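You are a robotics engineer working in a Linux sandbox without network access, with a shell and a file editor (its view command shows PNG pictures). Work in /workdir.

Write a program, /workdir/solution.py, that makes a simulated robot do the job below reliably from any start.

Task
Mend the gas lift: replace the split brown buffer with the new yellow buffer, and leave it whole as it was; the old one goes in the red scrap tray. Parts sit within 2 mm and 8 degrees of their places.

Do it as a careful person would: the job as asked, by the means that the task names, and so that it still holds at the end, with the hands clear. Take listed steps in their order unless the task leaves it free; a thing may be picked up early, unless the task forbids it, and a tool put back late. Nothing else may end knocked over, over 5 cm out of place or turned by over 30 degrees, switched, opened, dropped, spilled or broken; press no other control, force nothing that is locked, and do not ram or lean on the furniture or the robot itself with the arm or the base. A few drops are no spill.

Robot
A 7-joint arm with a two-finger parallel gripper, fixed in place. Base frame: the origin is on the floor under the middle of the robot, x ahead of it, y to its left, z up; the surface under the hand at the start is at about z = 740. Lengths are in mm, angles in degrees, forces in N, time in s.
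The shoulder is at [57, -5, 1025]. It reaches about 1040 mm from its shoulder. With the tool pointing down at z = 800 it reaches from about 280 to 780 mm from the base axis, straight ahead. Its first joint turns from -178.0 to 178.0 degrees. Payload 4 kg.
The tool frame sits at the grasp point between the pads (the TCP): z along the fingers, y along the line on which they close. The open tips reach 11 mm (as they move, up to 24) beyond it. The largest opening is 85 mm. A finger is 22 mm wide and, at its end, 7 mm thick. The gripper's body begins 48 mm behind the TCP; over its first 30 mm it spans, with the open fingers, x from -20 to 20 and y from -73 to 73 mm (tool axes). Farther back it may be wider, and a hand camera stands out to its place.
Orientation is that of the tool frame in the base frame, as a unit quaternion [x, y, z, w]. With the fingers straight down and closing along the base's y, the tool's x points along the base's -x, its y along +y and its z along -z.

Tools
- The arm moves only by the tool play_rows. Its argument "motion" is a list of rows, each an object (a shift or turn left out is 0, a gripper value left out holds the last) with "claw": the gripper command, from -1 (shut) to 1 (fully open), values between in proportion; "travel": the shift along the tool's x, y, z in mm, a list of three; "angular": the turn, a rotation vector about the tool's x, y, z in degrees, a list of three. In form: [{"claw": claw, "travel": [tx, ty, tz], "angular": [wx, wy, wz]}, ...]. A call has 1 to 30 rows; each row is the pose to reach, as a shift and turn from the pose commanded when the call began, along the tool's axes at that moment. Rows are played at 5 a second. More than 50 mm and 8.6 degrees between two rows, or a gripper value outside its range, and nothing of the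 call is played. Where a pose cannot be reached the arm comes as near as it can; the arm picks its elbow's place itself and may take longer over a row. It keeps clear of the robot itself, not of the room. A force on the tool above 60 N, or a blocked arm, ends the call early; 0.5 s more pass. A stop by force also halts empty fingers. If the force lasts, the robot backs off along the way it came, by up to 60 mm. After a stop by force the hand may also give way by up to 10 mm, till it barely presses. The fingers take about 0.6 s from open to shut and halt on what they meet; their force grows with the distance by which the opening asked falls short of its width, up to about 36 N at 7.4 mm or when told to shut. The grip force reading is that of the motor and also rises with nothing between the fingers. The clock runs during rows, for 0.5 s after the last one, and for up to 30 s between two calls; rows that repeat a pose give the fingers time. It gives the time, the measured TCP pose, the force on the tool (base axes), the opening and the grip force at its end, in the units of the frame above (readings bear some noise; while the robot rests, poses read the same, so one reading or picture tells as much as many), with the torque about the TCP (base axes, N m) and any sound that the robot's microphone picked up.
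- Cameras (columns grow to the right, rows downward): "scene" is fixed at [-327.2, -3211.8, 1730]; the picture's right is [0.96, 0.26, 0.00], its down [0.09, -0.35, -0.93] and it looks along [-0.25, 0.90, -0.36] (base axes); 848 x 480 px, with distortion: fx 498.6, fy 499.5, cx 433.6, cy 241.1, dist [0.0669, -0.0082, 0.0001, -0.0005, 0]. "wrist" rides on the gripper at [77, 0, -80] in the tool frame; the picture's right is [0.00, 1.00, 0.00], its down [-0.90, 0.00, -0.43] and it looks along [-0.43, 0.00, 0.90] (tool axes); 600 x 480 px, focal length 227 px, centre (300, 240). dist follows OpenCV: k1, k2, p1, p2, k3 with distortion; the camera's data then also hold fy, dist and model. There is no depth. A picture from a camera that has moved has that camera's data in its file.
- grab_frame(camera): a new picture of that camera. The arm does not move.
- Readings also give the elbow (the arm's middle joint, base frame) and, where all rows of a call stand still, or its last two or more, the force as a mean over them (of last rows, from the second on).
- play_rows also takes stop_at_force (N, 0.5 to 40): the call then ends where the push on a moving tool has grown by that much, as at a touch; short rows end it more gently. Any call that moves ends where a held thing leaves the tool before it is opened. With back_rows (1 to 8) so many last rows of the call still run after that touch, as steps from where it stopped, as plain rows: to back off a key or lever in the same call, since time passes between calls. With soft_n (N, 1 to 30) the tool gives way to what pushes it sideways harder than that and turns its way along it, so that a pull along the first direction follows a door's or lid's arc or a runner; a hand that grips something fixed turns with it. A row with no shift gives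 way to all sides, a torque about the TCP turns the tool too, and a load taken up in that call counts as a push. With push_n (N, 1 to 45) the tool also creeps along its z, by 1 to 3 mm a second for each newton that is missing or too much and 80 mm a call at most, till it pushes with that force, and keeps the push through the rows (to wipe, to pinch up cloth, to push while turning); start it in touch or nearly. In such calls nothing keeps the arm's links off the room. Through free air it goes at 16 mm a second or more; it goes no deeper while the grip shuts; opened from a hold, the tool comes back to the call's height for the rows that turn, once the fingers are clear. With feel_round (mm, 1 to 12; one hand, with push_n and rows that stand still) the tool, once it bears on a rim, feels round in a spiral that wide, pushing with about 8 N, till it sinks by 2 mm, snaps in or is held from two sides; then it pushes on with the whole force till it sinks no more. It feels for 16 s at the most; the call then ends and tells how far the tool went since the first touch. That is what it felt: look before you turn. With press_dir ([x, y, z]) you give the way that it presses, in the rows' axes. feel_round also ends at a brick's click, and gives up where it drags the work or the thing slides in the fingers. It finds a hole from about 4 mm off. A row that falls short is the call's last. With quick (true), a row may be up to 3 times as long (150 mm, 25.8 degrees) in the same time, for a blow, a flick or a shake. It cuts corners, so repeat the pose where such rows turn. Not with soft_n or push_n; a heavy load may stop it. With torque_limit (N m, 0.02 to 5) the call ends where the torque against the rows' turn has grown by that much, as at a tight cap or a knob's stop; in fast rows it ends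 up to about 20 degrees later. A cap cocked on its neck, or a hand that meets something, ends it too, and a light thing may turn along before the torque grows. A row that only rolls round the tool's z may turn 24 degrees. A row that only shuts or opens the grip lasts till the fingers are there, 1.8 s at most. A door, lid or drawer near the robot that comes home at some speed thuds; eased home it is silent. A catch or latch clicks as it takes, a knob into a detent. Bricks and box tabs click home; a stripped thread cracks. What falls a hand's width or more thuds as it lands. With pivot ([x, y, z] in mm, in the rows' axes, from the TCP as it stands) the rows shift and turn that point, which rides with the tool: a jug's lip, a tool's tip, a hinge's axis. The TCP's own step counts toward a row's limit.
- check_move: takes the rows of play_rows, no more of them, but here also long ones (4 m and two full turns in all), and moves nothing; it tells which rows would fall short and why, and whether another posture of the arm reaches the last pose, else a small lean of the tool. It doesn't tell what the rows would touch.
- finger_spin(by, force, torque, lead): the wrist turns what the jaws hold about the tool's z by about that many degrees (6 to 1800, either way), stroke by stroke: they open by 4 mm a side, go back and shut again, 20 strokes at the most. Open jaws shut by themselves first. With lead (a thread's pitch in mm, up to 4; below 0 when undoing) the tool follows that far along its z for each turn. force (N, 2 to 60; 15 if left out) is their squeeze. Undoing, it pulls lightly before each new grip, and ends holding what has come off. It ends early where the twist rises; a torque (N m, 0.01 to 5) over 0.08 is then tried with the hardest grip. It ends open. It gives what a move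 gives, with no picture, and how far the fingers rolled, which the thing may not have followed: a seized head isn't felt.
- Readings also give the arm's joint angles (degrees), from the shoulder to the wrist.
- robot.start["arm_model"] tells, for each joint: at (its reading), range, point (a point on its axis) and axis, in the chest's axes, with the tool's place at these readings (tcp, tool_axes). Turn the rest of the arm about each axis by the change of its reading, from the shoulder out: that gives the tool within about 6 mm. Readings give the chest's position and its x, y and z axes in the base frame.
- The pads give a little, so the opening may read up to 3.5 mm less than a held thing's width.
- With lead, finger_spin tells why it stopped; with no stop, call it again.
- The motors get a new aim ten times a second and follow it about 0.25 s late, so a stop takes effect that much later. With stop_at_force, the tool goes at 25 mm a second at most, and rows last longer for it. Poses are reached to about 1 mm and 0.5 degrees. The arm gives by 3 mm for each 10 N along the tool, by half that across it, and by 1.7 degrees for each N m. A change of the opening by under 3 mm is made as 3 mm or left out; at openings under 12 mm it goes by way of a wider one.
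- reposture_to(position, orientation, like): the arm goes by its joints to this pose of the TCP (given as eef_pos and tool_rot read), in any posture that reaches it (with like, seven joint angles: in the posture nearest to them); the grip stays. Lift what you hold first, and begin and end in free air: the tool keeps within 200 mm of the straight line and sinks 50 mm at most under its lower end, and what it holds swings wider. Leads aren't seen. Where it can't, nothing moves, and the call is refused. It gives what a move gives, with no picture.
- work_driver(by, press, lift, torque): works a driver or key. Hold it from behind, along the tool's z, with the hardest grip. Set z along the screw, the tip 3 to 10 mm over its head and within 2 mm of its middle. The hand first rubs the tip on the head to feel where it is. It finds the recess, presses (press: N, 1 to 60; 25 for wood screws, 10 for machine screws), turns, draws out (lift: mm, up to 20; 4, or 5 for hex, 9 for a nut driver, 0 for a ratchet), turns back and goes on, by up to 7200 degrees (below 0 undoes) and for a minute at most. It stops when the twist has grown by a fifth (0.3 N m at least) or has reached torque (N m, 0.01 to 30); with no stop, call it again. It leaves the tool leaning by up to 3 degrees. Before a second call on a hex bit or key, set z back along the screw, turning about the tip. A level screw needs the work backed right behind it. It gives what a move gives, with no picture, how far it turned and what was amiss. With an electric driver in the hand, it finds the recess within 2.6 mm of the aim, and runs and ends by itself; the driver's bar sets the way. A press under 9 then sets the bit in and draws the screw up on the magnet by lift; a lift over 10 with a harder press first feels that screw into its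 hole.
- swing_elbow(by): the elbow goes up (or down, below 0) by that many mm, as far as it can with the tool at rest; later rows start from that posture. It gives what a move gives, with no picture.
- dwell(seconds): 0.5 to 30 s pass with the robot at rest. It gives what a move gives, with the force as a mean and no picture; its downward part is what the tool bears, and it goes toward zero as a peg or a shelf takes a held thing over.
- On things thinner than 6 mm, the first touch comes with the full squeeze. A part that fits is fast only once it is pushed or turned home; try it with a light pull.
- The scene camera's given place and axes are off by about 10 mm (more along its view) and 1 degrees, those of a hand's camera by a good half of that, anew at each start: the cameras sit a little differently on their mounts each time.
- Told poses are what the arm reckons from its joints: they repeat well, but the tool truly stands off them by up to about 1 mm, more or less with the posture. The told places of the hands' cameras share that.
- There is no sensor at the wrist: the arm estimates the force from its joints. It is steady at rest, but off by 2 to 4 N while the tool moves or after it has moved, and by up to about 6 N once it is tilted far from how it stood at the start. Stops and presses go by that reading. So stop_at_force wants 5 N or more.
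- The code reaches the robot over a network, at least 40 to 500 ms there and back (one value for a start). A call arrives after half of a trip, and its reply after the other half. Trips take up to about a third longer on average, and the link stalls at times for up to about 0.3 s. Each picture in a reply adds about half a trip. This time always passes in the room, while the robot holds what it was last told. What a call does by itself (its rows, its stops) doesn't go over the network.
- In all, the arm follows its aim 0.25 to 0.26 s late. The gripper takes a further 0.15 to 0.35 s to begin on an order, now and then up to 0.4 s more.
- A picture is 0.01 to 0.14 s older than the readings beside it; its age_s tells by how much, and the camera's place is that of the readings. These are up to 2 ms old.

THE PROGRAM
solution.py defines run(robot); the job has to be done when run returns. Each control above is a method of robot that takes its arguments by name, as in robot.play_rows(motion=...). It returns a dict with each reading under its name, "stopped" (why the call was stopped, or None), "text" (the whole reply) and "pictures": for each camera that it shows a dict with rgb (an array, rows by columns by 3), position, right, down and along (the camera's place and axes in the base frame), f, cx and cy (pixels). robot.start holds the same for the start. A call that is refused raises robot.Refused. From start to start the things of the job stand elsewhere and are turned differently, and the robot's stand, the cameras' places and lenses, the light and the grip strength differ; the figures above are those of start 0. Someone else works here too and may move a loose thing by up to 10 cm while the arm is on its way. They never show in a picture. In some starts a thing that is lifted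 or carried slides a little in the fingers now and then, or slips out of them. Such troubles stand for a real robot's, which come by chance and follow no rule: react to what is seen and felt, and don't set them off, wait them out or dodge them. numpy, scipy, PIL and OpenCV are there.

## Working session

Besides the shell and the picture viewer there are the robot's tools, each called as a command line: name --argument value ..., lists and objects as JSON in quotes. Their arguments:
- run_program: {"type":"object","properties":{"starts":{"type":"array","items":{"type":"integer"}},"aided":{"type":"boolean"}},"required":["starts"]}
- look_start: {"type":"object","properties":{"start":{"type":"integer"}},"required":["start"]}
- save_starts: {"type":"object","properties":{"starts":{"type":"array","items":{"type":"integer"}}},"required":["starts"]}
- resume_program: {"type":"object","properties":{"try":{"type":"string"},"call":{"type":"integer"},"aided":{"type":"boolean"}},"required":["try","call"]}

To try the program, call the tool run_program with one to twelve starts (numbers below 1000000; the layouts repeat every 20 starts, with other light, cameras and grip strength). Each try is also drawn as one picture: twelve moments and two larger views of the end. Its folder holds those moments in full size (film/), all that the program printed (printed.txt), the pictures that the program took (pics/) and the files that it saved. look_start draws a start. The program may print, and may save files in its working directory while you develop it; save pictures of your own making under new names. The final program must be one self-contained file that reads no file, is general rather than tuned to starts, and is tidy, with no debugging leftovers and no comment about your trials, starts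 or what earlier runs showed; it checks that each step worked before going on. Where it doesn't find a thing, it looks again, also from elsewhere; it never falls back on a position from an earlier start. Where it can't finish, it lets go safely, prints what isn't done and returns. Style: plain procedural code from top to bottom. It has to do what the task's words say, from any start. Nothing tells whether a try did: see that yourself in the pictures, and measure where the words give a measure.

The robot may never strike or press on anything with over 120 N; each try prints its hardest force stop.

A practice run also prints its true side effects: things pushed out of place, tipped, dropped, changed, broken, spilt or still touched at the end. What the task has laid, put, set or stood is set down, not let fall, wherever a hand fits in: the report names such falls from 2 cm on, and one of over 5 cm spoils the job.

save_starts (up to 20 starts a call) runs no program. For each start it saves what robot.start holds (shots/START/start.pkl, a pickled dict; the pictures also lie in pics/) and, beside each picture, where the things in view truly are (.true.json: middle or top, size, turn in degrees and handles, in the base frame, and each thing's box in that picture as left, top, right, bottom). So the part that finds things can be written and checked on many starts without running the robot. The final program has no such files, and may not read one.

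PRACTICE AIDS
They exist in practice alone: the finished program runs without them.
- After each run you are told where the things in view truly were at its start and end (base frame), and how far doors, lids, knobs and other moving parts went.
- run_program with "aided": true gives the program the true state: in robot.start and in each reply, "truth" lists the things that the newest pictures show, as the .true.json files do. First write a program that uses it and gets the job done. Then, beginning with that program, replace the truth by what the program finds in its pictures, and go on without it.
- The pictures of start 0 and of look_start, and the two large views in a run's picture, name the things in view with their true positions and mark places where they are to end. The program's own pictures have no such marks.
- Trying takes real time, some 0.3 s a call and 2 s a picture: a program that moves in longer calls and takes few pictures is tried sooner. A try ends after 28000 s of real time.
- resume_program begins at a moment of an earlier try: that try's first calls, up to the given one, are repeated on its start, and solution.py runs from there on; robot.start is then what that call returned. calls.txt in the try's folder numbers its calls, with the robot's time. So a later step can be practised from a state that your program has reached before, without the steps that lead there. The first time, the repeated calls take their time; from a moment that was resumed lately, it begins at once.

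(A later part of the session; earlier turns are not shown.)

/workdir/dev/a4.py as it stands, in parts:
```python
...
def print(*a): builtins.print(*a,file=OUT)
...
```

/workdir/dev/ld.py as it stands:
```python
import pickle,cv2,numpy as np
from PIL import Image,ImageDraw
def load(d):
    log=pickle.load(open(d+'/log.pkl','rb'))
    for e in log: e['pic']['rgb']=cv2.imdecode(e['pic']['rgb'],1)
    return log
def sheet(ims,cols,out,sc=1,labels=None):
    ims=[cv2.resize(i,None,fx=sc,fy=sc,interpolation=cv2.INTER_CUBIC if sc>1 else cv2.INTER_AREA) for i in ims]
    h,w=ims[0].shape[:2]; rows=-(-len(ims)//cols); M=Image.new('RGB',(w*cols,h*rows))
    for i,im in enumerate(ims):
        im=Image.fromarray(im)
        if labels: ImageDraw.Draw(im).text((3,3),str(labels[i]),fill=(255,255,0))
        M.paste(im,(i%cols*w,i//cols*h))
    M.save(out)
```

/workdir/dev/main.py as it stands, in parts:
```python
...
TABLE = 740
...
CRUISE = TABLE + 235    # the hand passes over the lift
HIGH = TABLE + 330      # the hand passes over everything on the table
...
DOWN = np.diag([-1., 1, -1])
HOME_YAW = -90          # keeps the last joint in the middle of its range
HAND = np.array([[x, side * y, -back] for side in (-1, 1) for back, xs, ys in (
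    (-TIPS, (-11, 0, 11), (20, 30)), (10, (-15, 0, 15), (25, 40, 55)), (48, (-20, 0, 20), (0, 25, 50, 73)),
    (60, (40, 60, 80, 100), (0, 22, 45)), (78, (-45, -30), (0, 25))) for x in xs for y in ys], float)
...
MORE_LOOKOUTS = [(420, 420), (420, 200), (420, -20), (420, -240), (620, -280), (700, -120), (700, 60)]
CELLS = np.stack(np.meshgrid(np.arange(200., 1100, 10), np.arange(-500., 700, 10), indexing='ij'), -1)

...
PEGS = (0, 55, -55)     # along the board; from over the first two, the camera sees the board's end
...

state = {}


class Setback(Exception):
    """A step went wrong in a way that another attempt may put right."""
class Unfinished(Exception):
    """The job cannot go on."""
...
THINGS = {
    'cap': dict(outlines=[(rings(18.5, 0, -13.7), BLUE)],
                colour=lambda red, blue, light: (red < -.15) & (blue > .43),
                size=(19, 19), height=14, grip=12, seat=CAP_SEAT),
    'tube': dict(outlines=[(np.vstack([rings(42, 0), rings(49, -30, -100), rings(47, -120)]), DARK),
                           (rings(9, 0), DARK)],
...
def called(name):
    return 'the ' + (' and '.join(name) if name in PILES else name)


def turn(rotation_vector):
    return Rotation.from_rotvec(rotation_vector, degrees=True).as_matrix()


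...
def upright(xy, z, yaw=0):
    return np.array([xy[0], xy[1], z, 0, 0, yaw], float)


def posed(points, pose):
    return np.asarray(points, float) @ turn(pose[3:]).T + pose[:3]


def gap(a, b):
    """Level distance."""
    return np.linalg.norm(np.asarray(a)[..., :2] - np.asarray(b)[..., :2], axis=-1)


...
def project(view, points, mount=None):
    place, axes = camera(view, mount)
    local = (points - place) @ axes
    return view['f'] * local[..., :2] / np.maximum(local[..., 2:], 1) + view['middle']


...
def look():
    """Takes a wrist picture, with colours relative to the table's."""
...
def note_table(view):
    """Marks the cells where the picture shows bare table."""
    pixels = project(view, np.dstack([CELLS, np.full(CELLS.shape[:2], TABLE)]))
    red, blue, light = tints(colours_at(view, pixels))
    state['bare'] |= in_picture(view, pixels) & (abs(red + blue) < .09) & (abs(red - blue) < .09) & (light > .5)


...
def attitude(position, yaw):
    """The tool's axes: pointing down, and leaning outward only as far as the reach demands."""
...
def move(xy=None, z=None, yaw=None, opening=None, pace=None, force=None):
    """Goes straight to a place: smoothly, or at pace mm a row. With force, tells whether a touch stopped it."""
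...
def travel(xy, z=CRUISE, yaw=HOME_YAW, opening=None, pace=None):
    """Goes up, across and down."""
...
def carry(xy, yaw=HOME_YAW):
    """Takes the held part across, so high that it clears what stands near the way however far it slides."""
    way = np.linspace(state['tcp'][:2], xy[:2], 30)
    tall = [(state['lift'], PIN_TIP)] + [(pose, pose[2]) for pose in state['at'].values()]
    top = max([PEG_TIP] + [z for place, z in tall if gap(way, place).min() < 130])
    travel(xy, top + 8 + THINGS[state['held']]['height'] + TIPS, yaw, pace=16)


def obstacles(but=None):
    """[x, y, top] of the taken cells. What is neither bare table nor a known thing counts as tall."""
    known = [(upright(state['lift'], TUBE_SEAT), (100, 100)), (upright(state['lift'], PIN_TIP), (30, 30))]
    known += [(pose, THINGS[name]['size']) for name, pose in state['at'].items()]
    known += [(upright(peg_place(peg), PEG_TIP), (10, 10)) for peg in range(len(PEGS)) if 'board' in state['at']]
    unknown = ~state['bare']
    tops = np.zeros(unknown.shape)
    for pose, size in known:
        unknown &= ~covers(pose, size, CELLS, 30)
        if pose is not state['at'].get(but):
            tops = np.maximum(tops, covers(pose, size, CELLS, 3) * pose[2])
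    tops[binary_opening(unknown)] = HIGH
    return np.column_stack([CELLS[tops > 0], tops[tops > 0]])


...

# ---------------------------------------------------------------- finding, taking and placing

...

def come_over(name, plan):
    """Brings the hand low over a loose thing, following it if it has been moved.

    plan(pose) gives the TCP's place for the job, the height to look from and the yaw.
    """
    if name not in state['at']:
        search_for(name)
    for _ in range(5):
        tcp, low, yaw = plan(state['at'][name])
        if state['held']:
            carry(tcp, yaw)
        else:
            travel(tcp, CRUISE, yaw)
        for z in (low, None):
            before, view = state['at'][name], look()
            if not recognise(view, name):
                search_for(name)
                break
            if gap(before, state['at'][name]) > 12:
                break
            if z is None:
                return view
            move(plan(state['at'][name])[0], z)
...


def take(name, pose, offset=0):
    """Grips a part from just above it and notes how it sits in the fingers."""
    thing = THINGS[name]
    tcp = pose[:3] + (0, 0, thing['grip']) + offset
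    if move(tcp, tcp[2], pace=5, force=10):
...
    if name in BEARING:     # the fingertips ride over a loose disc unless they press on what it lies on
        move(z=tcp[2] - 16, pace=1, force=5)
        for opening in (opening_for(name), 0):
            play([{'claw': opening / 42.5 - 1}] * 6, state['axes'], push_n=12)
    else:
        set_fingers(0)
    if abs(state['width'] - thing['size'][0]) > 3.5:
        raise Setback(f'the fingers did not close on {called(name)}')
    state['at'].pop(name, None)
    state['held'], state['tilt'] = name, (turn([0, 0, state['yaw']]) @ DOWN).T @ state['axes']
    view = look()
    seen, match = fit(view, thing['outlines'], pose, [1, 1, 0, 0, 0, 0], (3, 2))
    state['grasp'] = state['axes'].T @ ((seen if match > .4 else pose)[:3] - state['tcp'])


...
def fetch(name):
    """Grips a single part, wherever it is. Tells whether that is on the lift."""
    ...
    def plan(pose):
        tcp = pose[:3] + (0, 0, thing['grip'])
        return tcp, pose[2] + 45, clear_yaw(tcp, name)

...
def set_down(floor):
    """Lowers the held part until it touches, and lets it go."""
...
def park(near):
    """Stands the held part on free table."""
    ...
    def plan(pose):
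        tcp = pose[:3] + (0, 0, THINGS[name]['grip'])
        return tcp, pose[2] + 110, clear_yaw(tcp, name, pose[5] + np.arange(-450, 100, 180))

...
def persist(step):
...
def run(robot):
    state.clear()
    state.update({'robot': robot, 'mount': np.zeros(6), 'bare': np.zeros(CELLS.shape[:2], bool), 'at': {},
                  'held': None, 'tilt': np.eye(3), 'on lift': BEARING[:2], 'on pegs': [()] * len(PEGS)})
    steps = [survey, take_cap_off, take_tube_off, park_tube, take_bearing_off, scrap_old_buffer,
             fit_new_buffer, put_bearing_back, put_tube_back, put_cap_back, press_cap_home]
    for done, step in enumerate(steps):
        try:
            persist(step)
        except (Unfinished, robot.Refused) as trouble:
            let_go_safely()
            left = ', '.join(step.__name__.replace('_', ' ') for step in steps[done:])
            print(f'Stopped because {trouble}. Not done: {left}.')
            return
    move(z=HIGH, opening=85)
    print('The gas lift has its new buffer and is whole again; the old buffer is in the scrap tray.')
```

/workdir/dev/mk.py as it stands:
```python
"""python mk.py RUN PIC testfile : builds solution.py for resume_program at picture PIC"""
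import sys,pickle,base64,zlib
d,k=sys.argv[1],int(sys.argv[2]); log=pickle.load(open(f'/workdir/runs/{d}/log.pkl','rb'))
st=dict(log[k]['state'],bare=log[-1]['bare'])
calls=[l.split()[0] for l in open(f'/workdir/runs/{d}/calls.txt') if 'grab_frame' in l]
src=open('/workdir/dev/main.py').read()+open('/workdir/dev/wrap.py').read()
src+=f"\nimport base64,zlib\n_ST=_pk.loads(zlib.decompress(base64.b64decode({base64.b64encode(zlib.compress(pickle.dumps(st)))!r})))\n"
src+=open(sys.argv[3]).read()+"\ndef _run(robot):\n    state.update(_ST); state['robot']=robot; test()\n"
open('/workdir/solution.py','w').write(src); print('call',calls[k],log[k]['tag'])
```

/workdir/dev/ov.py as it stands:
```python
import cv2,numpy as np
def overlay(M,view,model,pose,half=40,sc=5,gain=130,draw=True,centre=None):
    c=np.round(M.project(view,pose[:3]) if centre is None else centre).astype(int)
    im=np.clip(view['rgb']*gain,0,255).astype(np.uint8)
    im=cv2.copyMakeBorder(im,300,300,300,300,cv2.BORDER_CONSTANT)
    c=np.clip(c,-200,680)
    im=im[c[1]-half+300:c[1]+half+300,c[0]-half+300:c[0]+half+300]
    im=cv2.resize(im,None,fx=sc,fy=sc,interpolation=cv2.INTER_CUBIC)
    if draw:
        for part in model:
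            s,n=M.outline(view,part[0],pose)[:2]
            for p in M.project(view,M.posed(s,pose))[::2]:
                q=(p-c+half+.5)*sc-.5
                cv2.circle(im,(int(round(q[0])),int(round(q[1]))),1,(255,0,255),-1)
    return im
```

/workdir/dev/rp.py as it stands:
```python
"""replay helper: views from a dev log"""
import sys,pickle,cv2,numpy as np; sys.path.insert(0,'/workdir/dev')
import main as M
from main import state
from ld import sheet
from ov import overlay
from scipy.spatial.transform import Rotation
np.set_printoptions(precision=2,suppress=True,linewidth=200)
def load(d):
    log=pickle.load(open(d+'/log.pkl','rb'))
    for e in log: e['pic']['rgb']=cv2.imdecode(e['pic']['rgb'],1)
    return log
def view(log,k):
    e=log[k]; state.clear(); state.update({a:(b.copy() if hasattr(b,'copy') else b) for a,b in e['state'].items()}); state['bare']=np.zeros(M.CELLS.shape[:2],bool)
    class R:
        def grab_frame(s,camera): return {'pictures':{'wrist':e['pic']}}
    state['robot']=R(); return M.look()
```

run_program --starts '[50016,50117,50218,50319,50400,50501,50602,50703,50804,50905,51006,51107]'

```text
start 50016: the program ran to its end; ended at 400 s after 257 calls; force stops 0; side effects: none; picture: runs/038_start50016/film.png
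truly, at the start (base frame, mm): yellow buffer middle [682.0, 17.0, 751.0], turned 65.0 degrees; outer tube middle [556.0, 150.0, 852.0], turned -90.0 degrees; retaining cap middle [556.0, 150.0, 920.0], turned -90.0 degrees; scrap top [539.0, -132.0, 744.0], turned -62.0 degrees
truly, at the end (base frame, mm): outer tube middle [556.0, 151.0, 852.0], turned -90.0 degrees; retaining cap middle [556.0, 150.0, 920.0], turned -90.0 degrees; split brown buffer middle [540.0, -132.0, 755.0], turned -75.0 degrees; scrap top [539.0, -132.0, 744.0], turned -62.0 degrees; parking board middle [527.0, 370.0, 759.0], turned -90.0 degrees; leaflet middle [773.0, 399.0, 873.0], turned -83.0 degrees; red scrap tray middle [539.0, -132.0, 757.0], turned -62.0 degrees
The gas lift has its new buffer and is whole again; the old buffer is in the scrap tray.

start 50117: the program ran to its end; ended at 467 s after 265 calls; force stops 0; side effects: none; picture: runs/038_start50117/film.png
truly, at the start (base frame, mm): yellow buffer middle [697.0, -70.0, 751.0], turned 121.0 degrees; outer tube middle [606.0, 100.0, 852.0], turned -90.0 degrees; retaining cap middle [606.0, 100.0, 920.0], turned -90.0 degrees; scrap top [571.0, -84.0, 744.0], turned 66.0 degrees; red scrap tray middle [571.0, -84.0, 757.0], turned 66.0 degrees
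truly, at the end (base frame, mm): outer tube middle [606.0, 100.0, 852.0], turned -90.0 degrees; retaining cap middle [606.0, 100.0, 920.0], turned -90.0 degrees; split brown buffer middle [571.0, -85.0, 755.0], turned -165.0 degrees; scrap top [571.0, -84.0, 744.0], turned 66.0 degrees; red scrap tray middle [571.0, -84.0, 757.0], turned 66.0 degrees; parking board middle [576.0, 320.0, 759.0], turned -90.0 degrees
The gas lift has its new buffer and is whole again; the old buffer is in the scrap tray.

start 50218: the program ran to its end; ended at 418 s after 272 calls; force stops 0; side effects: none; picture: runs/038_start50218/film.png
truly, at the start (base frame, mm): yellow buffer middle [560.0, -109.0, 751.0], turned 54.0 degrees; outer tube middle [656.0, 100.0, 852.0], turned -90.0 degrees; retaining cap middle [656.0, 100.0, 920.0], turned -90.0 degrees; scrap top [701.0, -93.0, 744.0], turned 59.0 degrees
truly, at the end (base frame, mm): outer tube middle [656.0, 99.0, 852.0], turned -90.0 degrees; retaining cap middle [656.0, 100.0, 920.0], turned -77.0 degrees; split brown buffer middle [702.0, -92.0, 755.0], turned -105.0 degrees; scrap top [701.0, -93.0, 744.0], turned 59.0 degrees; red scrap tray middle [701.0, -93.0, 757.0], turned 59.0 degrees; parking board middle [626.0, 320.0, 759.0], turned -90.0 degrees; leaflet middle [873.0, 380.0, 873.0], turned -70.0 degrees
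The gas lift has its new buffer and is whole again; the old buffer is in the scrap tray.

start 50319: the program ran to its end; ended at 389 s after 283 calls; force stops 0; side effects: none; picture: runs/038_start50319/film.png
truly, at the start (base frame, mm): yellow buffer middle [571.0, -123.0, 751.0], turned 177.0 degrees; outer tube middle [556.0, 150.0, 852.0], turned -90.0 degrees; retaining cap middle [556.0, 150.0, 920.0], turned -90.0 degrees; scrap top [726.0, 1.0, 744.0], turned -130.0 degrees
truly, at the end (base frame, mm): outer tube middle [556.0, 151.0, 852.0], turned -90.0 degrees; retaining cap middle [556.0, 150.0, 920.0], turned -90.0 degrees; split brown buffer middle [726.0, 1.0, 755.0], turned -75.0 degrees; scrap top [726.0, 1.0, 744.0], turned -130.0 degrees; red scrap tray middle [726.0, 1.0, 757.0], turned -130.0 degrees; parking board middle [526.0, 370.0, 759.0], turned -90.0 degrees; leaflet middle [733.0, 436.0, 873.0], turned -93.0 degrees
The gas lift has its new buffer and is whole again; the old buffer is in the scrap tray.

start 50400: the program ran to its end; ended at 402 s after 254 calls; force stops 0; side effects: none; picture: runs/038_start50400/film.png
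truly, at the start (base frame, mm): yellow buffer middle [665.0, -78.0, 751.0], turned 49.0 degrees; outer tube middle [556.0, 50.0, 852.0], turned -90.0 degrees; retaining cap middle [556.0, 50.0, 920.0], turned -90.0 degrees; scrap top [647.0, -199.0, 744.0], turned 33.0 degrees
truly, at the end (base frame, mm): outer tube middle [556.0, 50.0, 852.0], turned -90.0 degrees; retaining cap middle [556.0, 50.0, 920.0], turned -90.0 degrees; split brown buffer middle [647.0, -200.0, 755.0], turned -105.0 degrees; scrap top [647.0, -199.0, 744.0], turned 33.0 degrees; parking board middle [526.0, 270.0, 759.0], turned -90.0 degrees; red scrap tray middle [647.0, -199.0, 757.0], turned 33.0 degrees
The gas lift has its new buffer and is whole again; the old buffer is in the scrap tray.

start 50501: the program ran to its end; ended at 349 s after 259 calls; force stops 0; side effects: none; picture: runs/038_start50501/film.png
truly, at the start (base frame, mm): yellow buffer middle [604.0, 15.0, 751.0], turned 170.0 degrees; outer tube middle [556.0, 150.0, 852.0], turned -90.0 degrees; retaining cap middle [556.0, 150.0, 920.0], turned -90.0 degrees; scrap top [595.0, -125.0, 744.0], turned -60.0 degrees
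truly, at the end (base frame, mm): outer tube middle [556.0, 151.0, 852.0], turned -90.0 degrees; retaining cap middle [556.0, 150.0, 920.0], turned -90.0 degrees; split brown buffer middle [595.0, -124.0, 755.0], turned -90.0 degrees; scrap top [595.0, -125.0, 744.0], turned -60.0 degrees; leaflet middle [782.0, 301.0, 873.0], turned -94.0 degrees; parking board middle [526.0, 370.0, 759.0], turned -90.0 degrees; red scrap tray middle [595.0, -125.0, 757.0], turned -60.0 degrees
The gas lift has its new buffer and is whole again; the old buffer is in the scrap tray.

start 50602: the program ran to its end; ended at 370 s after 261 calls; force stops 0; side effects: none; picture: runs/038_start50602/film.png
truly, at the start (base frame, mm): yellow buffer middle [546.0, -99.0, 751.0], turned 130.0 degrees; outer tube middle [606.0, 50.0, 852.0], turned -90.0 degrees; retaining cap middle [606.0, 50.0, 920.0], turned -90.0 degrees; scrap top [697.0, -83.0, 744.0], turned -78.0 degrees; red scrap tray middle [697.0, -83.0, 757.0], turned -78.0 degrees
truly, at the end (base frame, mm): outer tube middle [606.0, 51.0, 852.0], turned -90.0 degrees; retaining cap middle [606.0, 50.0, 920.0], turned -90.0 degrees; split brown buffer middle [696.0, -82.0, 755.0], turned -90.0 degrees; scrap top [697.0, -83.0, 744.0], turned -78.0 degrees; red scrap tray middle [697.0, -83.0, 757.0], turned -78.0 degrees; parking board middle [576.0, 270.0, 759.0], turned -90.0 degrees; leaflet middle [857.0, 235.0, 873.0], turned -106.0 degrees
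The gas lift has its new buffer and is whole again; the old buffer is in the scrap tray.

start 50703: the program ran to its end; ended at 443 s after 252 calls; force stops 0; side effects: none; picture: runs/038_start50703/film.png
truly, at the start (base frame, mm): outer tube middle [606.0, 150.0, 852.0], turned -90.0 degrees; retaining cap middle [606.0, 150.0, 920.0], turned -90.0 degrees; scrap top [726.0, 6.0, 744.0], turned -80.0 degrees
truly, at the end (base frame, mm): outer tube middle [606.0, 150.0, 852.0], turned -84.0 degrees; retaining cap middle [606.0, 150.0, 920.0], turned -90.0 degrees; split brown buffer middle [726.0, 5.0, 755.0], turned -90.0 degrees; scrap top [726.0, 6.0, 744.0], turned -80.0 degrees; red scrap tray middle [726.0, 6.0, 757.0], turned -80.0 degrees; parking board middle [576.0, 370.0, 759.0], turned -90.0 degrees
The gas lift has its new buffer and is whole again; the old buffer is in the scrap tray.

start 50804: the program ran to its end; ended at 461 s after 266 calls; force stops 0; side effects: none; picture: runs/038_start50804/film.png
truly, at the start (base frame, mm): yellow buffer middle [683.0, -45.0, 751.0], turned -165.0 degrees; outer tube middle [706.0, 50.0, 852.0], turned -90.0 degrees; retaining cap middle [706.0, 50.0, 920.0], turned -90.0 degrees; scrap top [917.0, -81.0, 744.0], turned -75.0 degrees
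truly, at the end (base frame, mm): outer tube middle [706.0, 49.0, 852.0], turned -94.0 degrees; retaining cap middle [706.0, 50.0, 920.0], turned -90.0 degrees; split brown buffer middle [919.0, -81.0, 755.0], turned -180.0 degrees; scrap top [918.0, -82.0, 744.0], turned -75.0 degrees; parking board middle [676.0, 270.0, 759.0], turned -90.0 degrees; red scrap tray middle [918.0, -82.0, 757.0], turned -75.0 degrees
The gas lift has its new buffer and is whole again; the old buffer is in the scrap tray.

start 50905: the program ran to its end; ended at 406 s after 256 calls; force stops 0; side effects: none; picture: runs/038_start50905/film.png
truly, at the start (base frame, mm): yellow buffer middle [546.0, 140.0, 751.0], turned -22.0 degrees; outer tube middle [656.0, 100.0, 852.0], turned -90.0 degrees; retaining cap middle [656.0, 100.0, 920.0], turned -90.0 degrees; scrap top [707.0, -37.0, 744.0], turned 10.0 degrees
truly, at the end (base frame, mm): outer tube middle [656.0, 100.0, 852.0], turned -120.0 degrees; retaining cap middle [656.0, 100.0, 920.0], turned -90.0 degrees; split brown buffer middle [708.0, -40.0, 755.0], turned -90.0 degrees; scrap top [707.0, -37.0, 744.0], turned 10.0 degrees; red scrap tray middle [707.0, -37.0, 757.0], turned 10.0 degrees; parking board middle [626.0, 320.0, 759.0], turned -90.0 degrees; leaflet middle [831.0, 369.0, 873.0], turned -106.0 degrees
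The gas lift has its new buffer and is whole again; the old buffer is in the scrap tray.

start 51006: the program ran to its end; ended at 386 s after 260 calls; force stops 0; side effects: none; picture: runs/038_start51006/film.png
truly, at the start (base frame, mm): outer tube middle [656.0, 150.0, 852.0], turned -90.0 degrees; retaining cap middle [656.0, 150.0, 920.0], turned -90.0 degrees; scrap top [611.0, -151.0, 744.0], turned 15.0 degrees
truly, at the end (base frame, mm): outer tube middle [656.0, 150.0, 852.0], turned -90.0 degrees; retaining cap middle [656.0, 150.0, 920.0], turned -90.0 degrees; split brown buffer middle [611.0, -151.0, 755.0], turned -105.0 degrees; scrap top [611.0, -151.0, 744.0], turned 15.0 degrees; parking board middle [626.0, 370.0, 759.0], turned -90.0 degrees; leaflet middle [933.0, 398.0, 873.0], turned -83.0 degrees; red scrap tray middle [611.0, -151.0, 757.0], turned 15.0 degrees
The gas lift has its new buffer and is whole again; the old buffer is in the scrap tray.

start 51107: the program ran to its end; ended at 326 s after 204 calls; force stops 0; side effects: none; picture: runs/038_start51107/film.png
truly, at the start (base frame, mm): yellow buffer middle [405.0, 73.0, 751.0], turned -37.0 degrees; outer tube middle [556.0, 150.0, 852.0], turned -90.0 degrees; retaining cap middle [556.0, 150.0, 920.0], turned -90.0 degrees; scrap top [604.0, -99.0, 744.0], turned -160.0 degrees
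truly, at the end (base frame, mm): yellow buffer middle [489.0, 114.0, 751.0], turned -42.0 degrees; bearing washer middle [526.0, 426.0, 767.0], turned -91.0 degrees; ball cage middle [526.0, 426.0, 770.0], turned -91.0 degrees; bearing washer middle [526.0, 370.0, 767.0], turned -90.0 degrees; outer tube middle [381.0, 361.0, 800.0], turned -90.0 degrees; retaining cap middle [381.0, 201.0, 747.0], turned -90.0 degrees; split brown buffer middle [604.0, -100.0, 755.0], turned -75.0 degrees; scrap top [604.0, -99.0, 744.0], turned -160.0 degrees; red scrap tray middle [604.0, -99.0, 757.0], turned -160.0 degrees; parking board middle [526.0, 370.0, 759.0], turned -90.0 degrees; leaflet middle [798.0, 403.0, 873.0], turned -76.0 degrees
Stopped because the fingers met something beside the new buffer. Not done: fit new buffer, put bearing back, put tube back, put cap back, press cap home.
```

```bash
cd /workdir/runs/038_start51107; ls pics | tail -12; ls pics | wc -l; tail -32 calls.txt | tr '\n' ';'; python - <<'E'
import glob,cv2,numpy as np
f=sorted(glob.glob('pics/*wrist*.png'))
ims=[cv2.imread(p) for p in f[-18:-14]]
cv2.imwrite('/tmp/a.png',np.vstack([np.hstack(ims[:2]),np.hstack(ims[2:])])); print(f[-18:-14])
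E
```

```text
213_wrist.json
213_wrist.png
215_wrist.json
215_wrist.png
222_wrist.json
222_wrist.png
224_wrist.json
224_wrist.png
231_wrist.json
231_wrist.png
233_wrist.json
233_wrist.png
124
173 280.2 s grab_frame;174 282.4 s play_rows;175 282.6 s grab_frame;176 285.3 s play_rows;177 286.6 s play_rows;178 289.0 s play_rows;179 290.4 s play_rows;180 291.4 s play_rows;181 291.6 s grab_frame;182 293.8 s play_rows;183 294.1 s grab_frame;184 296.8 s play_rows;185 298.1 s play_rows;186 300.4 s play_rows;187 301.9 s play_rows;188 302.9 s play_rows;189 303.1 s grab_frame;190 305.3 s play_rows;191 305.6 s grab_frame;192 308.3 s play_rows;193 309.7 s play_rows;194 311.9 s play_rows;195 313.3 s play_rows;196 314.3 s play_rows;197 314.6 s grab_frame;198 316.7 s play_rows;199 317.0 s grab_frame;200 319.7 s play_rows;201 321.1 s play_rows;202 323.3 s play_rows;203 324.7 s play_rows;204 325.6 s play_rows;['pics/164_wrist.png', 'pics/166_wrist.png', 'pics/169_wrist.png', 'pics/172_wrist.png']
```

View /tmp/a.png

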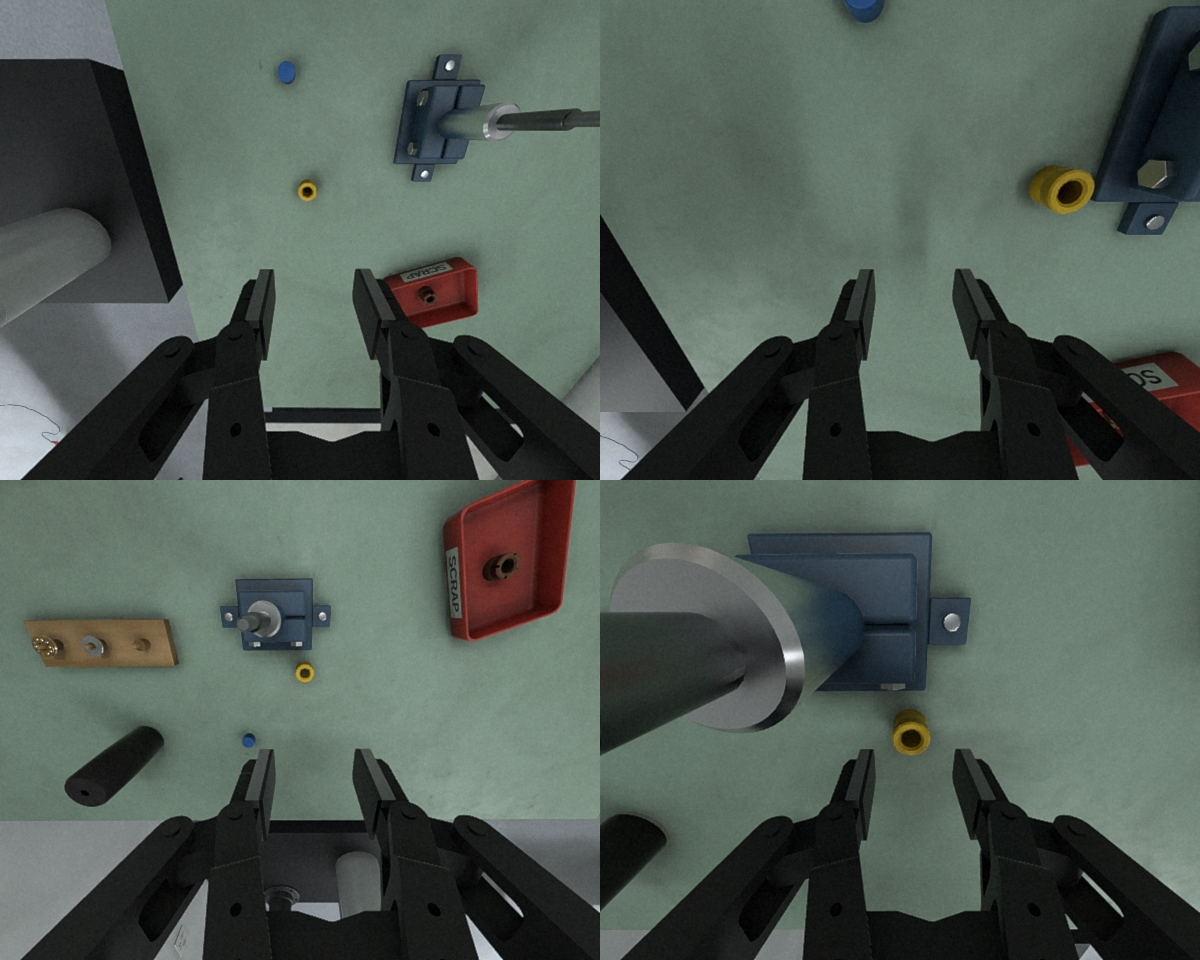

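```bash
cd /workdir/dev; python - <<'E'
import pickle,glob
s=pickle.load(open(sorted(glob.glob('../shots/*/start.pkl'))[0],'rb')); print([j['range'] for j in s['arm_model']['joints']] if 'joints' in s['arm_model'] else s['arm_model'].keys())
E
cat > y5.py <<'E'
from rp import *
log=load('../runs/037_start305'); ims=[]
boxes=[((88,88),740,750),((24,136),740,750),((72,72),750,792),((28,28),792,850)]
for k,e in enumerate(log):
    if k in (2,6,8,43):
        v=view(log,k); state['mount']=log[-1]['state']['mount']; L=log[-1]['state']['lift']
        c=M.project(v,np.append(L,770)); sc=4; h=75
        im=np.clip(cv2.copyMakeBorder(v['rgb'],200,200,200,200,0)*170,0,255).astype(np.uint8); c=c.round().astype(int)
        im=cv2.resize(im[c[1]+200-h:c[1]+200+h,c[0]+200-h:c[0]+200+h],None,fx=sc,fy=sc,interpolation=cv2.INTER_CUBIC)
        for (a,b),z0,z1 in boxes[:3]:
            p=M.project(v,np.array([[L[0]+x*a/2,L[1]+y*b/2,z1] for x,y in((-1,-1),(1,-1),(1,1),(-1,1))]))
            cv2.polylines(im,[((p-c+h+.5)*sc).astype(np.int32)],True,(255,0,255),1)
        ims.append(im)
sheet(ims,2,'/tmp/a.png')
E
python y5.py
```

```text
dict_keys(['at', 'range', 'point', 'axis', 'slides', 'tcp', 'tool_axes'])
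```

View /tmp/a.png

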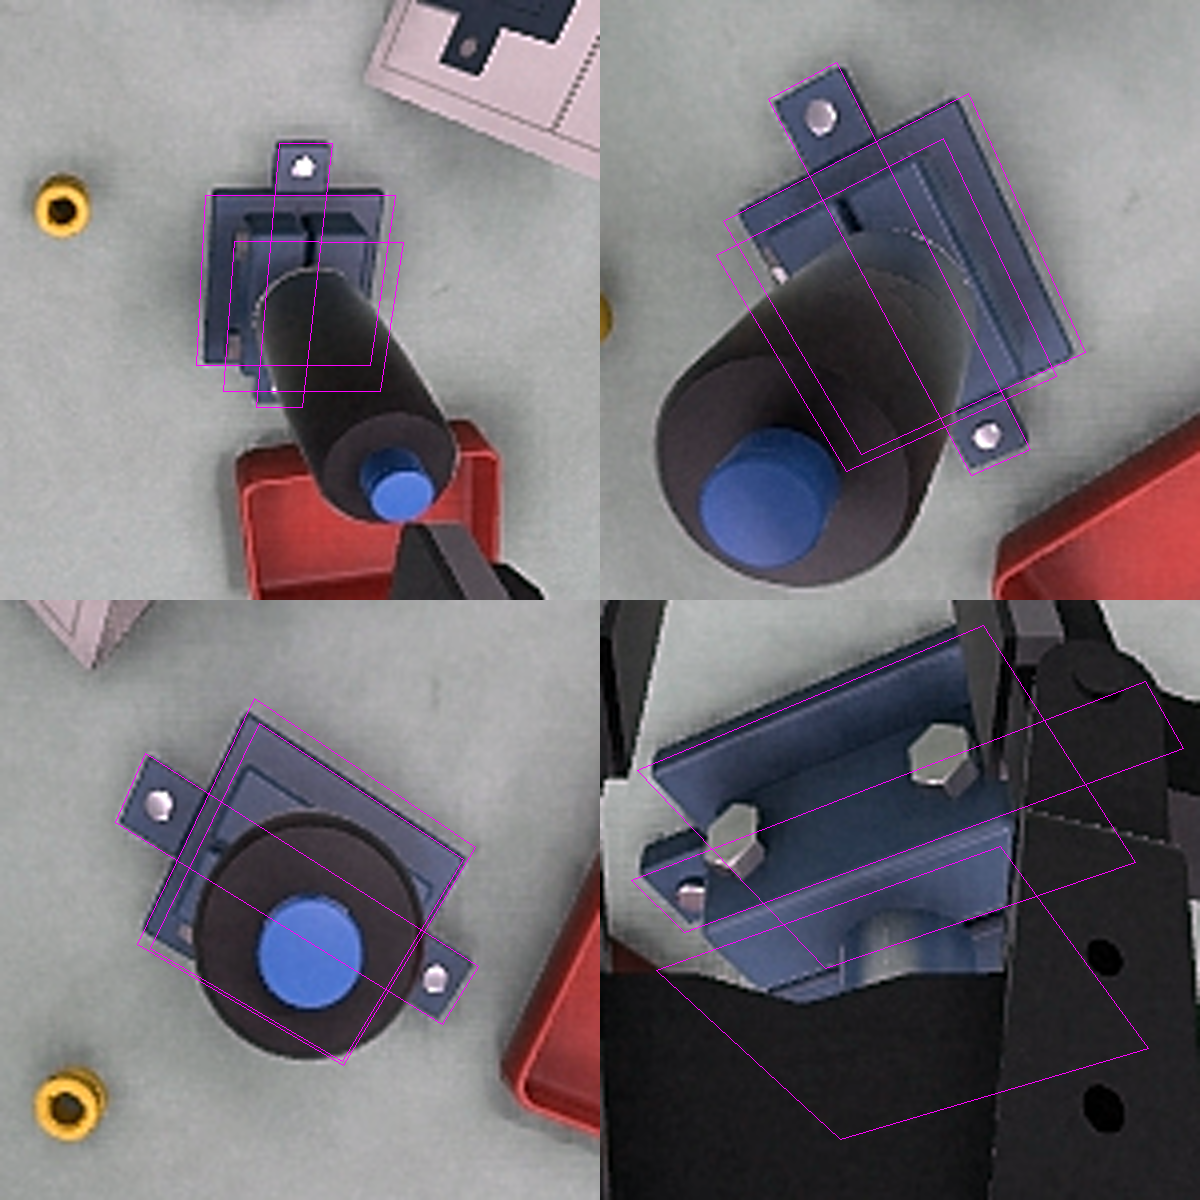

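```bash
cd /workdir/dev; cat > y6.py <<'E'
import glob,os,pickle,numpy as np
n=0
for d in sorted(glob.glob('../runs/02[2-9]_*')+glob.glob('../runs/03[07]_*')):
    if not os.path.exists(d+'/log.pkl'): continue
    log=pickle.load(open(d+'/log.pkl','rb')); last={}; n+=1
    for k,e in enumerate(log):
        h=str(e['state'].get('held'))
        for key,nm in (('yellow','new buffer'),('brown','old buffer'),('tube','tube'),('cap','cap'),('board','board'),('tray','tray'),('leaflet','x')):
            if nm in h: last.pop(key,None); continue
            t=[o for o in e['truth'] or [] if key in o['name'] and 'centre' in o]
            if not t: continue
            c=np.array(t[0]['centre'])
            if key in last and np.linalg.norm(c-last[key][0])>8: print(d[8:],key,last[key][1],k,e['tag'][-45:],last[key][0],c,round(np.linalg.norm(c-last[key][0])),'to lift',(c[:2]-e['state']['lift']).round() if 'lift' in e['state'] else '')
            last[key]=(c,k)
print(n)
E
python y6.py; python - <<'E'
import pickle,glob
s=pickle.load(open(sorted(glob.glob('/workdir/shots/*/start.pkl'))[0],'rb')); print(s['arm_model']['range'])
E
```

```text
023_start47 cap 33 35 park_tube/fetch/come_over [379. 198. 747.] [310.  94. 747.] 125 to lift [-246.  -59.]
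024_start13 board 15 16 take_tube_off/fetch/come_over [526. 220. 759.] [506. 241. 759.] 29 to lift [-50. 242.]
024_start2 board 15 16 take_tube_off/fetch/come_over [576. 270. 759.] [567. 272. 759.] 9 to lift [-38. 222.]
024_start5 leaflet 23 24 fetch/come_over/search_for/stand_tube_up/take [836. 373. 873.] [866. 372. 873.] 30 to lift [209. 273.]
025_start13 board 15 16 take_tube_off/fetch/come_over [526. 220. 759.] [550. 238. 759.] 30 to lift [ -6. 239.]
025_start2 board 18 19 take_tube_off/fetch/come_over [576. 270. 759.] [595. 273. 759.] 19 to lift [-10. 223.]
028_start107 yellow 37 38 fit_new_buffer/put_on_lift/fetch/come_over [405.  73. 751.] [417. 130. 751.] 58 to lift [-141.  -20.]
037_start304 yellow 42 43 fit_new_buffer/put_on_lift/fetch/come_over [683. -45. 751.] [629. -23. 751.] 58 to lift [-77. -72.]
73
[[-175.0, 175.0], [-126.0, 126.0], [-175.0, 175.0], [2.0, 145.0], [-175.0, 175.0], [-117.0, 117.0], [-175.0, 175.0]]
```

```bash
cd /workdir; python - <<'E'
p='dev/main.py'; s=open(p).read()
a=s.index('def obstacles(but=None):'); b=s.index('# ---------------------------------------------------------------- finding, taking and placing')
s=s[:a]+'''def room_round(points, boxes):
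    """The level distance from each point to the nearest box that reaches up to it; below 0 inside."""
    local = (points[:, None, :2] - boxes[:, :2]) @ [1, 1j] * np.exp(-1j * np.radians(boxes[:, 3]))
    beyond = abs(np.stack([local.real, local.imag], -1)) - boxes[:, 4:] / 2
    distances = np.linalg.norm(np.maximum(beyond, 0), axis=-1) + np.minimum(beyond.max(-1), 0)
    return np.where(boxes[:, 2] > points[:, 2:] - 3, distances, np.inf).min(axis=1, initial=np.inf)


def obstacles(but=None):
    """Boxes [x, y, top, yaw, width, length]. What is neither bare table nor a known thing counts as tall."""
    things = {'lift': upright(state['lift'], TABLE), **state['at']}
    boxes = {name: [[*posed(box[:3], pose), pose[5], *box[3:]]
                    for box in BOXES.get(name) or [(0, 0, 0, *THINGS[name]['size'])]]
             for name, pose in things.items()}
    far = room_round(CELLS.reshape(-1, 3), np.vstack(list(boxes.values()))) > 30
    unknown = binary_opening(~state['bare'] & far.reshape(state['bare'].shape))
    boxes['unknown'] = [[x, y, HIGH, 0, 10, 10] for x, y, _ in CELLS[unknown]]
    return np.array([box for name in boxes if name != but for box in boxes[name]])


def clear_yaw(tcp, but=None, yaws=None):
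    """The yaw that keeps the hand and its camera clearest of everything when the TCP is here."""
    bearing = np.degrees(np.arctan2(tcp[1], tcp[0]))
    if yaws is None:
        leaning = attitude(tcp, HOME_YAW)[2, 2] > -np.cos(np.radians(8))
        yaws = [bearing - 180] if leaning else range(-400, 60, 5)
    boxes = obstacles(but)
    boxes = boxes[gap(boxes, tcp) < 200]

    def crowding(yaw):
        room = room_round(tcp + HAND @ attitude(tcp, yaw).T, boxes)
        bumps = sum(gap(tcp, place) < 20 and abs(yaw - bumped) < 30 for place, bumped in state['bumps'])
        return np.sum(np.exp(-room / 6)) + 10 * bumps + abs(yaw - HOME_YAW) / 1000

    return min((yaw for yaw in yaws if -338 < yaw - bearing < -16), key=crowding)


def free_spot(near, slant):
    """Bare table within easy reach, near a place, with room for the hand, which may slant along y."""
    boxes = obstacles()
    hand = np.array([[0, y, abs(y) - 25] for y in (range(-210, 211, 30) if slant else [0])])
    spots = CELLS[::2, ::2].reshape(-1, 3)
    spots = spots[(spots[:, 0] >= 360 + 20 * slant) & (gap(spots, (0, 0)) > 380) & (gap(spots, (0, 0)) < 680)]
    room = np.array([room_round(spot + hand, boxes).min() for spot in spots])
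    best = np.argmax(np.minimum(room, 110) - .03 * gap(spots, near))
    if room[best] < 55:
        raise Unfinished('there is no free place on the table')
    return spots[best]


'''+s[b:]
s=s.replace("CELLS = np.stack(np.meshgrid(np.arange(200., 1100, 10), np.arange(-500., 700, 10), indexing='ij'), -1)",
            "CELLS = np.array([[(x, y, TABLE) for y in range(-500, 700, 10)] for x in range(200, 1100, 10)], float)")
s=s.replace("project(view, np.dstack([CELLS, np.full(CELLS.shape[:2], TABLE)]))","project(view, CELLS)")
s=s.replace('''state = {}

''','''# Boxes round the things that are no simple block: x, y and top from the thing's pose, width, length
BOXES = {
    'lift': [(0, 0, 10, 82, 92), (0, 0, 8, 26, 138), (0, 0, 45, 68, 72), (0, 0, 110, 30, 30), (0, 0, 184, 24, 24)],
    'board': [(0, 0, 0, 56, 170)] + [(0, y, 24, 24, 24) for y in PEGS],
    'tray': [(0, 0, -31, 100, 130), (-47, 0, 0, 6, 130), (47, 0, 0, 6, 130), (0, -62, 0, 100, 6), (0, 62, 0, 100, 6)],
}

state = {}

''',1)
s=s.replace('''            move(plan(state['at'][name])[0], z)
    raise''','''            if state['held']:
                move(plan(state['at'][name])[0], z)
            else:
                reach_down(plan(state['at'][name])[0], z, name)
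    raise''')
s=s.replace('''def come_over(name, plan):''','''def reach_down(xy, z, name):
    """Lowers the empty hand towards a thing. If it meets something, it comes another way round next time."""
    if move(xy, z, pace=5, force=10):
        state['bumps'].append((xy, state['yaw']))
        raise Setback(f'the hand met something beside {called(name)}')


def come_over(name, plan):''')
s=s.replace('''    if move(tcp, tcp[2], pace=5, force=10):
        raise Setback(f'the fingers met something beside {called(name)}')
''','''    reach_down(tcp, tcp[2], name)
''')
s=s.replace("""'held': None, 'tilt': np.eye(3), 'on lift'""","""'bumps': [], 'held': None, 'tilt': np.eye(3), 'on lift'""")
open(p,'w').write(s)
w=open('dev/wrap.py').read()
E
awk 'length>120' dev/main.py; cd dev; cat > y7.py <<'E'
from rp import *
import time
log=load('../runs/028_start107'); k=37
v=view(log,k); state['bare']=log[-1]['bare']; state['bumps']=[]
L=state['lift']; print(L,{a:b.round() for a,b in state['at'].items()})
t=time.time(); print(M.free_spot(L,False),time.time()-t); t=time.time(); print(M.free_spot(L,True),time.time()-t)
for off in ((-67,-36),(-55,0),(-56,20),(55,0),(56,30),(30,-62),(-30,-62),(0,-85),(0,85),(-55,-60),(55,60),(-80,0),(80,0),(-100,0),(0,-110),(-141,-20)):
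    tcp=np.append(L+off,769); t=time.time(); y=M.clear_yaw(tcp,'new buffer'); dt=time.time()-t
    r=M.room_round(tcp+M.HAND@M.attitude(tcp,y).T,M.obstacles('new buffer')); i=r.argmin()
    print(off,y,r.min().round(1),M.HAND[i],round(dt,2))
tr=state['at']['tray']; print(M.clear_yaw(np.append(tr[:2],773)),tr)
E
python y7.py
```

```text
[557.78 150.03] {'board': array([528., 370., 754.,   0.,   0.,  -0.]), 'tray': array([ 606., -100.,  775.,    0.,    0.,  -70.]), 'new buffer': array([406.,  72., 762.,   0.,   0.,   0.]), 'cap': array([382., 199., 754.,   0.,   0.,   0.]), 'tube': array([381., 380., 860.,   0.,   0.,   0.]), 'old buffer': array([ 605., -101.,  766.,    0.,    0.,    0.])}
[400. -60. 740.] 0.2569444179534912
[400. -80. 740.] 2.336277723312378
(-67, -36) -5 5.0 [-45.  25. -78.] 0.03
(-55, 0) 0 -5.0 [-45.   0. -78.] 0.03
(-56, 20) -5 -1.6 [-45. -25. -78.] 0.03
(55, 0) -180 -5.0 [-45.   0. -78.] 0.05
(56, 30) -170 1.0 [-45.  25. -78.] 0.06
(30, -62) -230 -2.7 [-11. -20.  24.] 0.04
(-30, -62) -310 -2.7 [-11.  20.  24.] 0.04
(0, -85) -270 8.6 [-11. -20.  24.] 0.03
(0, 85) -90 8.6 [-11. -20.  24.] 0.04
(-55, -60) -325 16.5 [-11.  20.  24.] 0.06
(55, 60) -140 15.9 [-11. -30.  24.] 0.07
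(-80, 0) 0 20.0 [-45.   0. -78.] 0.03
(80, 0) -175 19.0 [-45. -25. -78.] 0.06
(-100, 0) -20 34.2 [-45.  25. -78.] 0.03
(0, -110) -260 27.1 [-11. -20.  24.] 0.03
(-141, -20) -90 48.4 [ 11. -30.  24.] 0.03
-90 [ 605.89 -100.24  775.      0.      0.    -69.88]
```

```bash
cd /workdir/dev; cat > x3.py <<'E'
def test():
    state['bumps']=[]; look(); L=state['lift']; at=state['at']; nm='new buffer'
    spots=[L+o for o in ((-67,-36),(-58,0),(60,10),(36,-66),(-36,64),(0,-88))]
    spots+=[posed((68,10,0),at['tray'])[:2],posed((0,84,0),at['tray'])[:2],posed((-48,30,0),at['board'])[:2],at['tube'][:2]+(48,-10),at['tube'][:2]+(0,-50),at['cap'][:2]+(30,5)]
    persist(lambda: fetch(nm))
    for xy in spots:
        y=clear_yaw(np.append(xy,769)); carry(xy,y); set_down(TABLE); z=state['tcp'][2]; move(z=CRUISE); travel(state['lift'])
        persist(lambda: fetch(nm)); print(np.round(xy-L),y,z,state['yaw'],state['tcp'].round(),state['width'])
    park(L)
E
python mk.py 028_start107 36 x3.py
```

```text
call 121 scrap_old_buffer
```

resume_program --try "028_start107" --call 121 --aided true

```text
start 107: the program ran to its end; ended at 437 s after 116 calls; force stops 0; side effects: none; picture: runs/039_start107/film.png
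truly, at the start (base frame, mm): yellow buffer middle [405.0, 73.0, 751.0], turned -37.0 degrees; outer tube middle [556.0, 150.0, 852.0], turned -90.0 degrees; retaining cap middle [556.0, 150.0, 920.0], turned -90.0 degrees; scrap top [604.0, -99.0, 744.0], turned -160.0 degrees; red scrap tray middle [604.0, -99.0, 757.0], turned -160.0 degrees
truly, at the end (base frame, mm): yellow buffer middle [501.0, 139.0, 751.0], turned 25.0 degrees; outer tube middle [380.0, 380.0, 800.0], turned -90.0 degrees; retaining cap middle [380.0, 199.0, 747.0], turned -90.0 degrees; split brown buffer middle [604.0, -101.0, 755.0], turned -90.0 degrees; scrap top [604.0, -99.0, 744.0], turned -160.0 degrees; red scrap tray middle [604.0, -99.0, 757.0], turned -160.0 degrees
[-67. -36.] -5 769.0 -5 [491. 114. 769.] 23.7
!! Setback the hand met something beside the new buffer
!! Setback the hand met something beside the new buffer
!! Unfinished the new buffer does not stay in sight
Traceback (most recent call last):
  File "solution.py", line 1113, in run
    try: _run(_Robot(robot))
         ~~~~^^^^^^^^^^^^^^^
  File "solution.py", line 1132, in _run
    state.update(_ST); state['robot']=robot; test()
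                                             ~~~~^^
  File "solution.py", line 1128, in test
    persist(lambda: fetch(nm)); print(np.round(xy-L),y,z,state['yaw'],state['tcp'].round(),state['width'])
    ~~~~~~~^^^^^^^^^^^^^^^^^^^
  File "solution.py", line 1014, in persist
    return step()
  File "solution.py", line 1128, in <lambda>
    persist(lambda: fetch(nm)); print(np.round(xy-L),y,z,state['yaw'],state['tcp'].round(),state['width'])
                    ~~~~~^^^^
  File "solution.py", line 641, in fetch
    come_over(name, plan)
    ~~~~~~~~~^^^^^^^^^^^^
  File "solution.py", line 590, in come_over
    raise Unfinished(f'{called(name)} does not stay in sight')
<run_path>.Unfinished: the new buffer does not stay in sight
```

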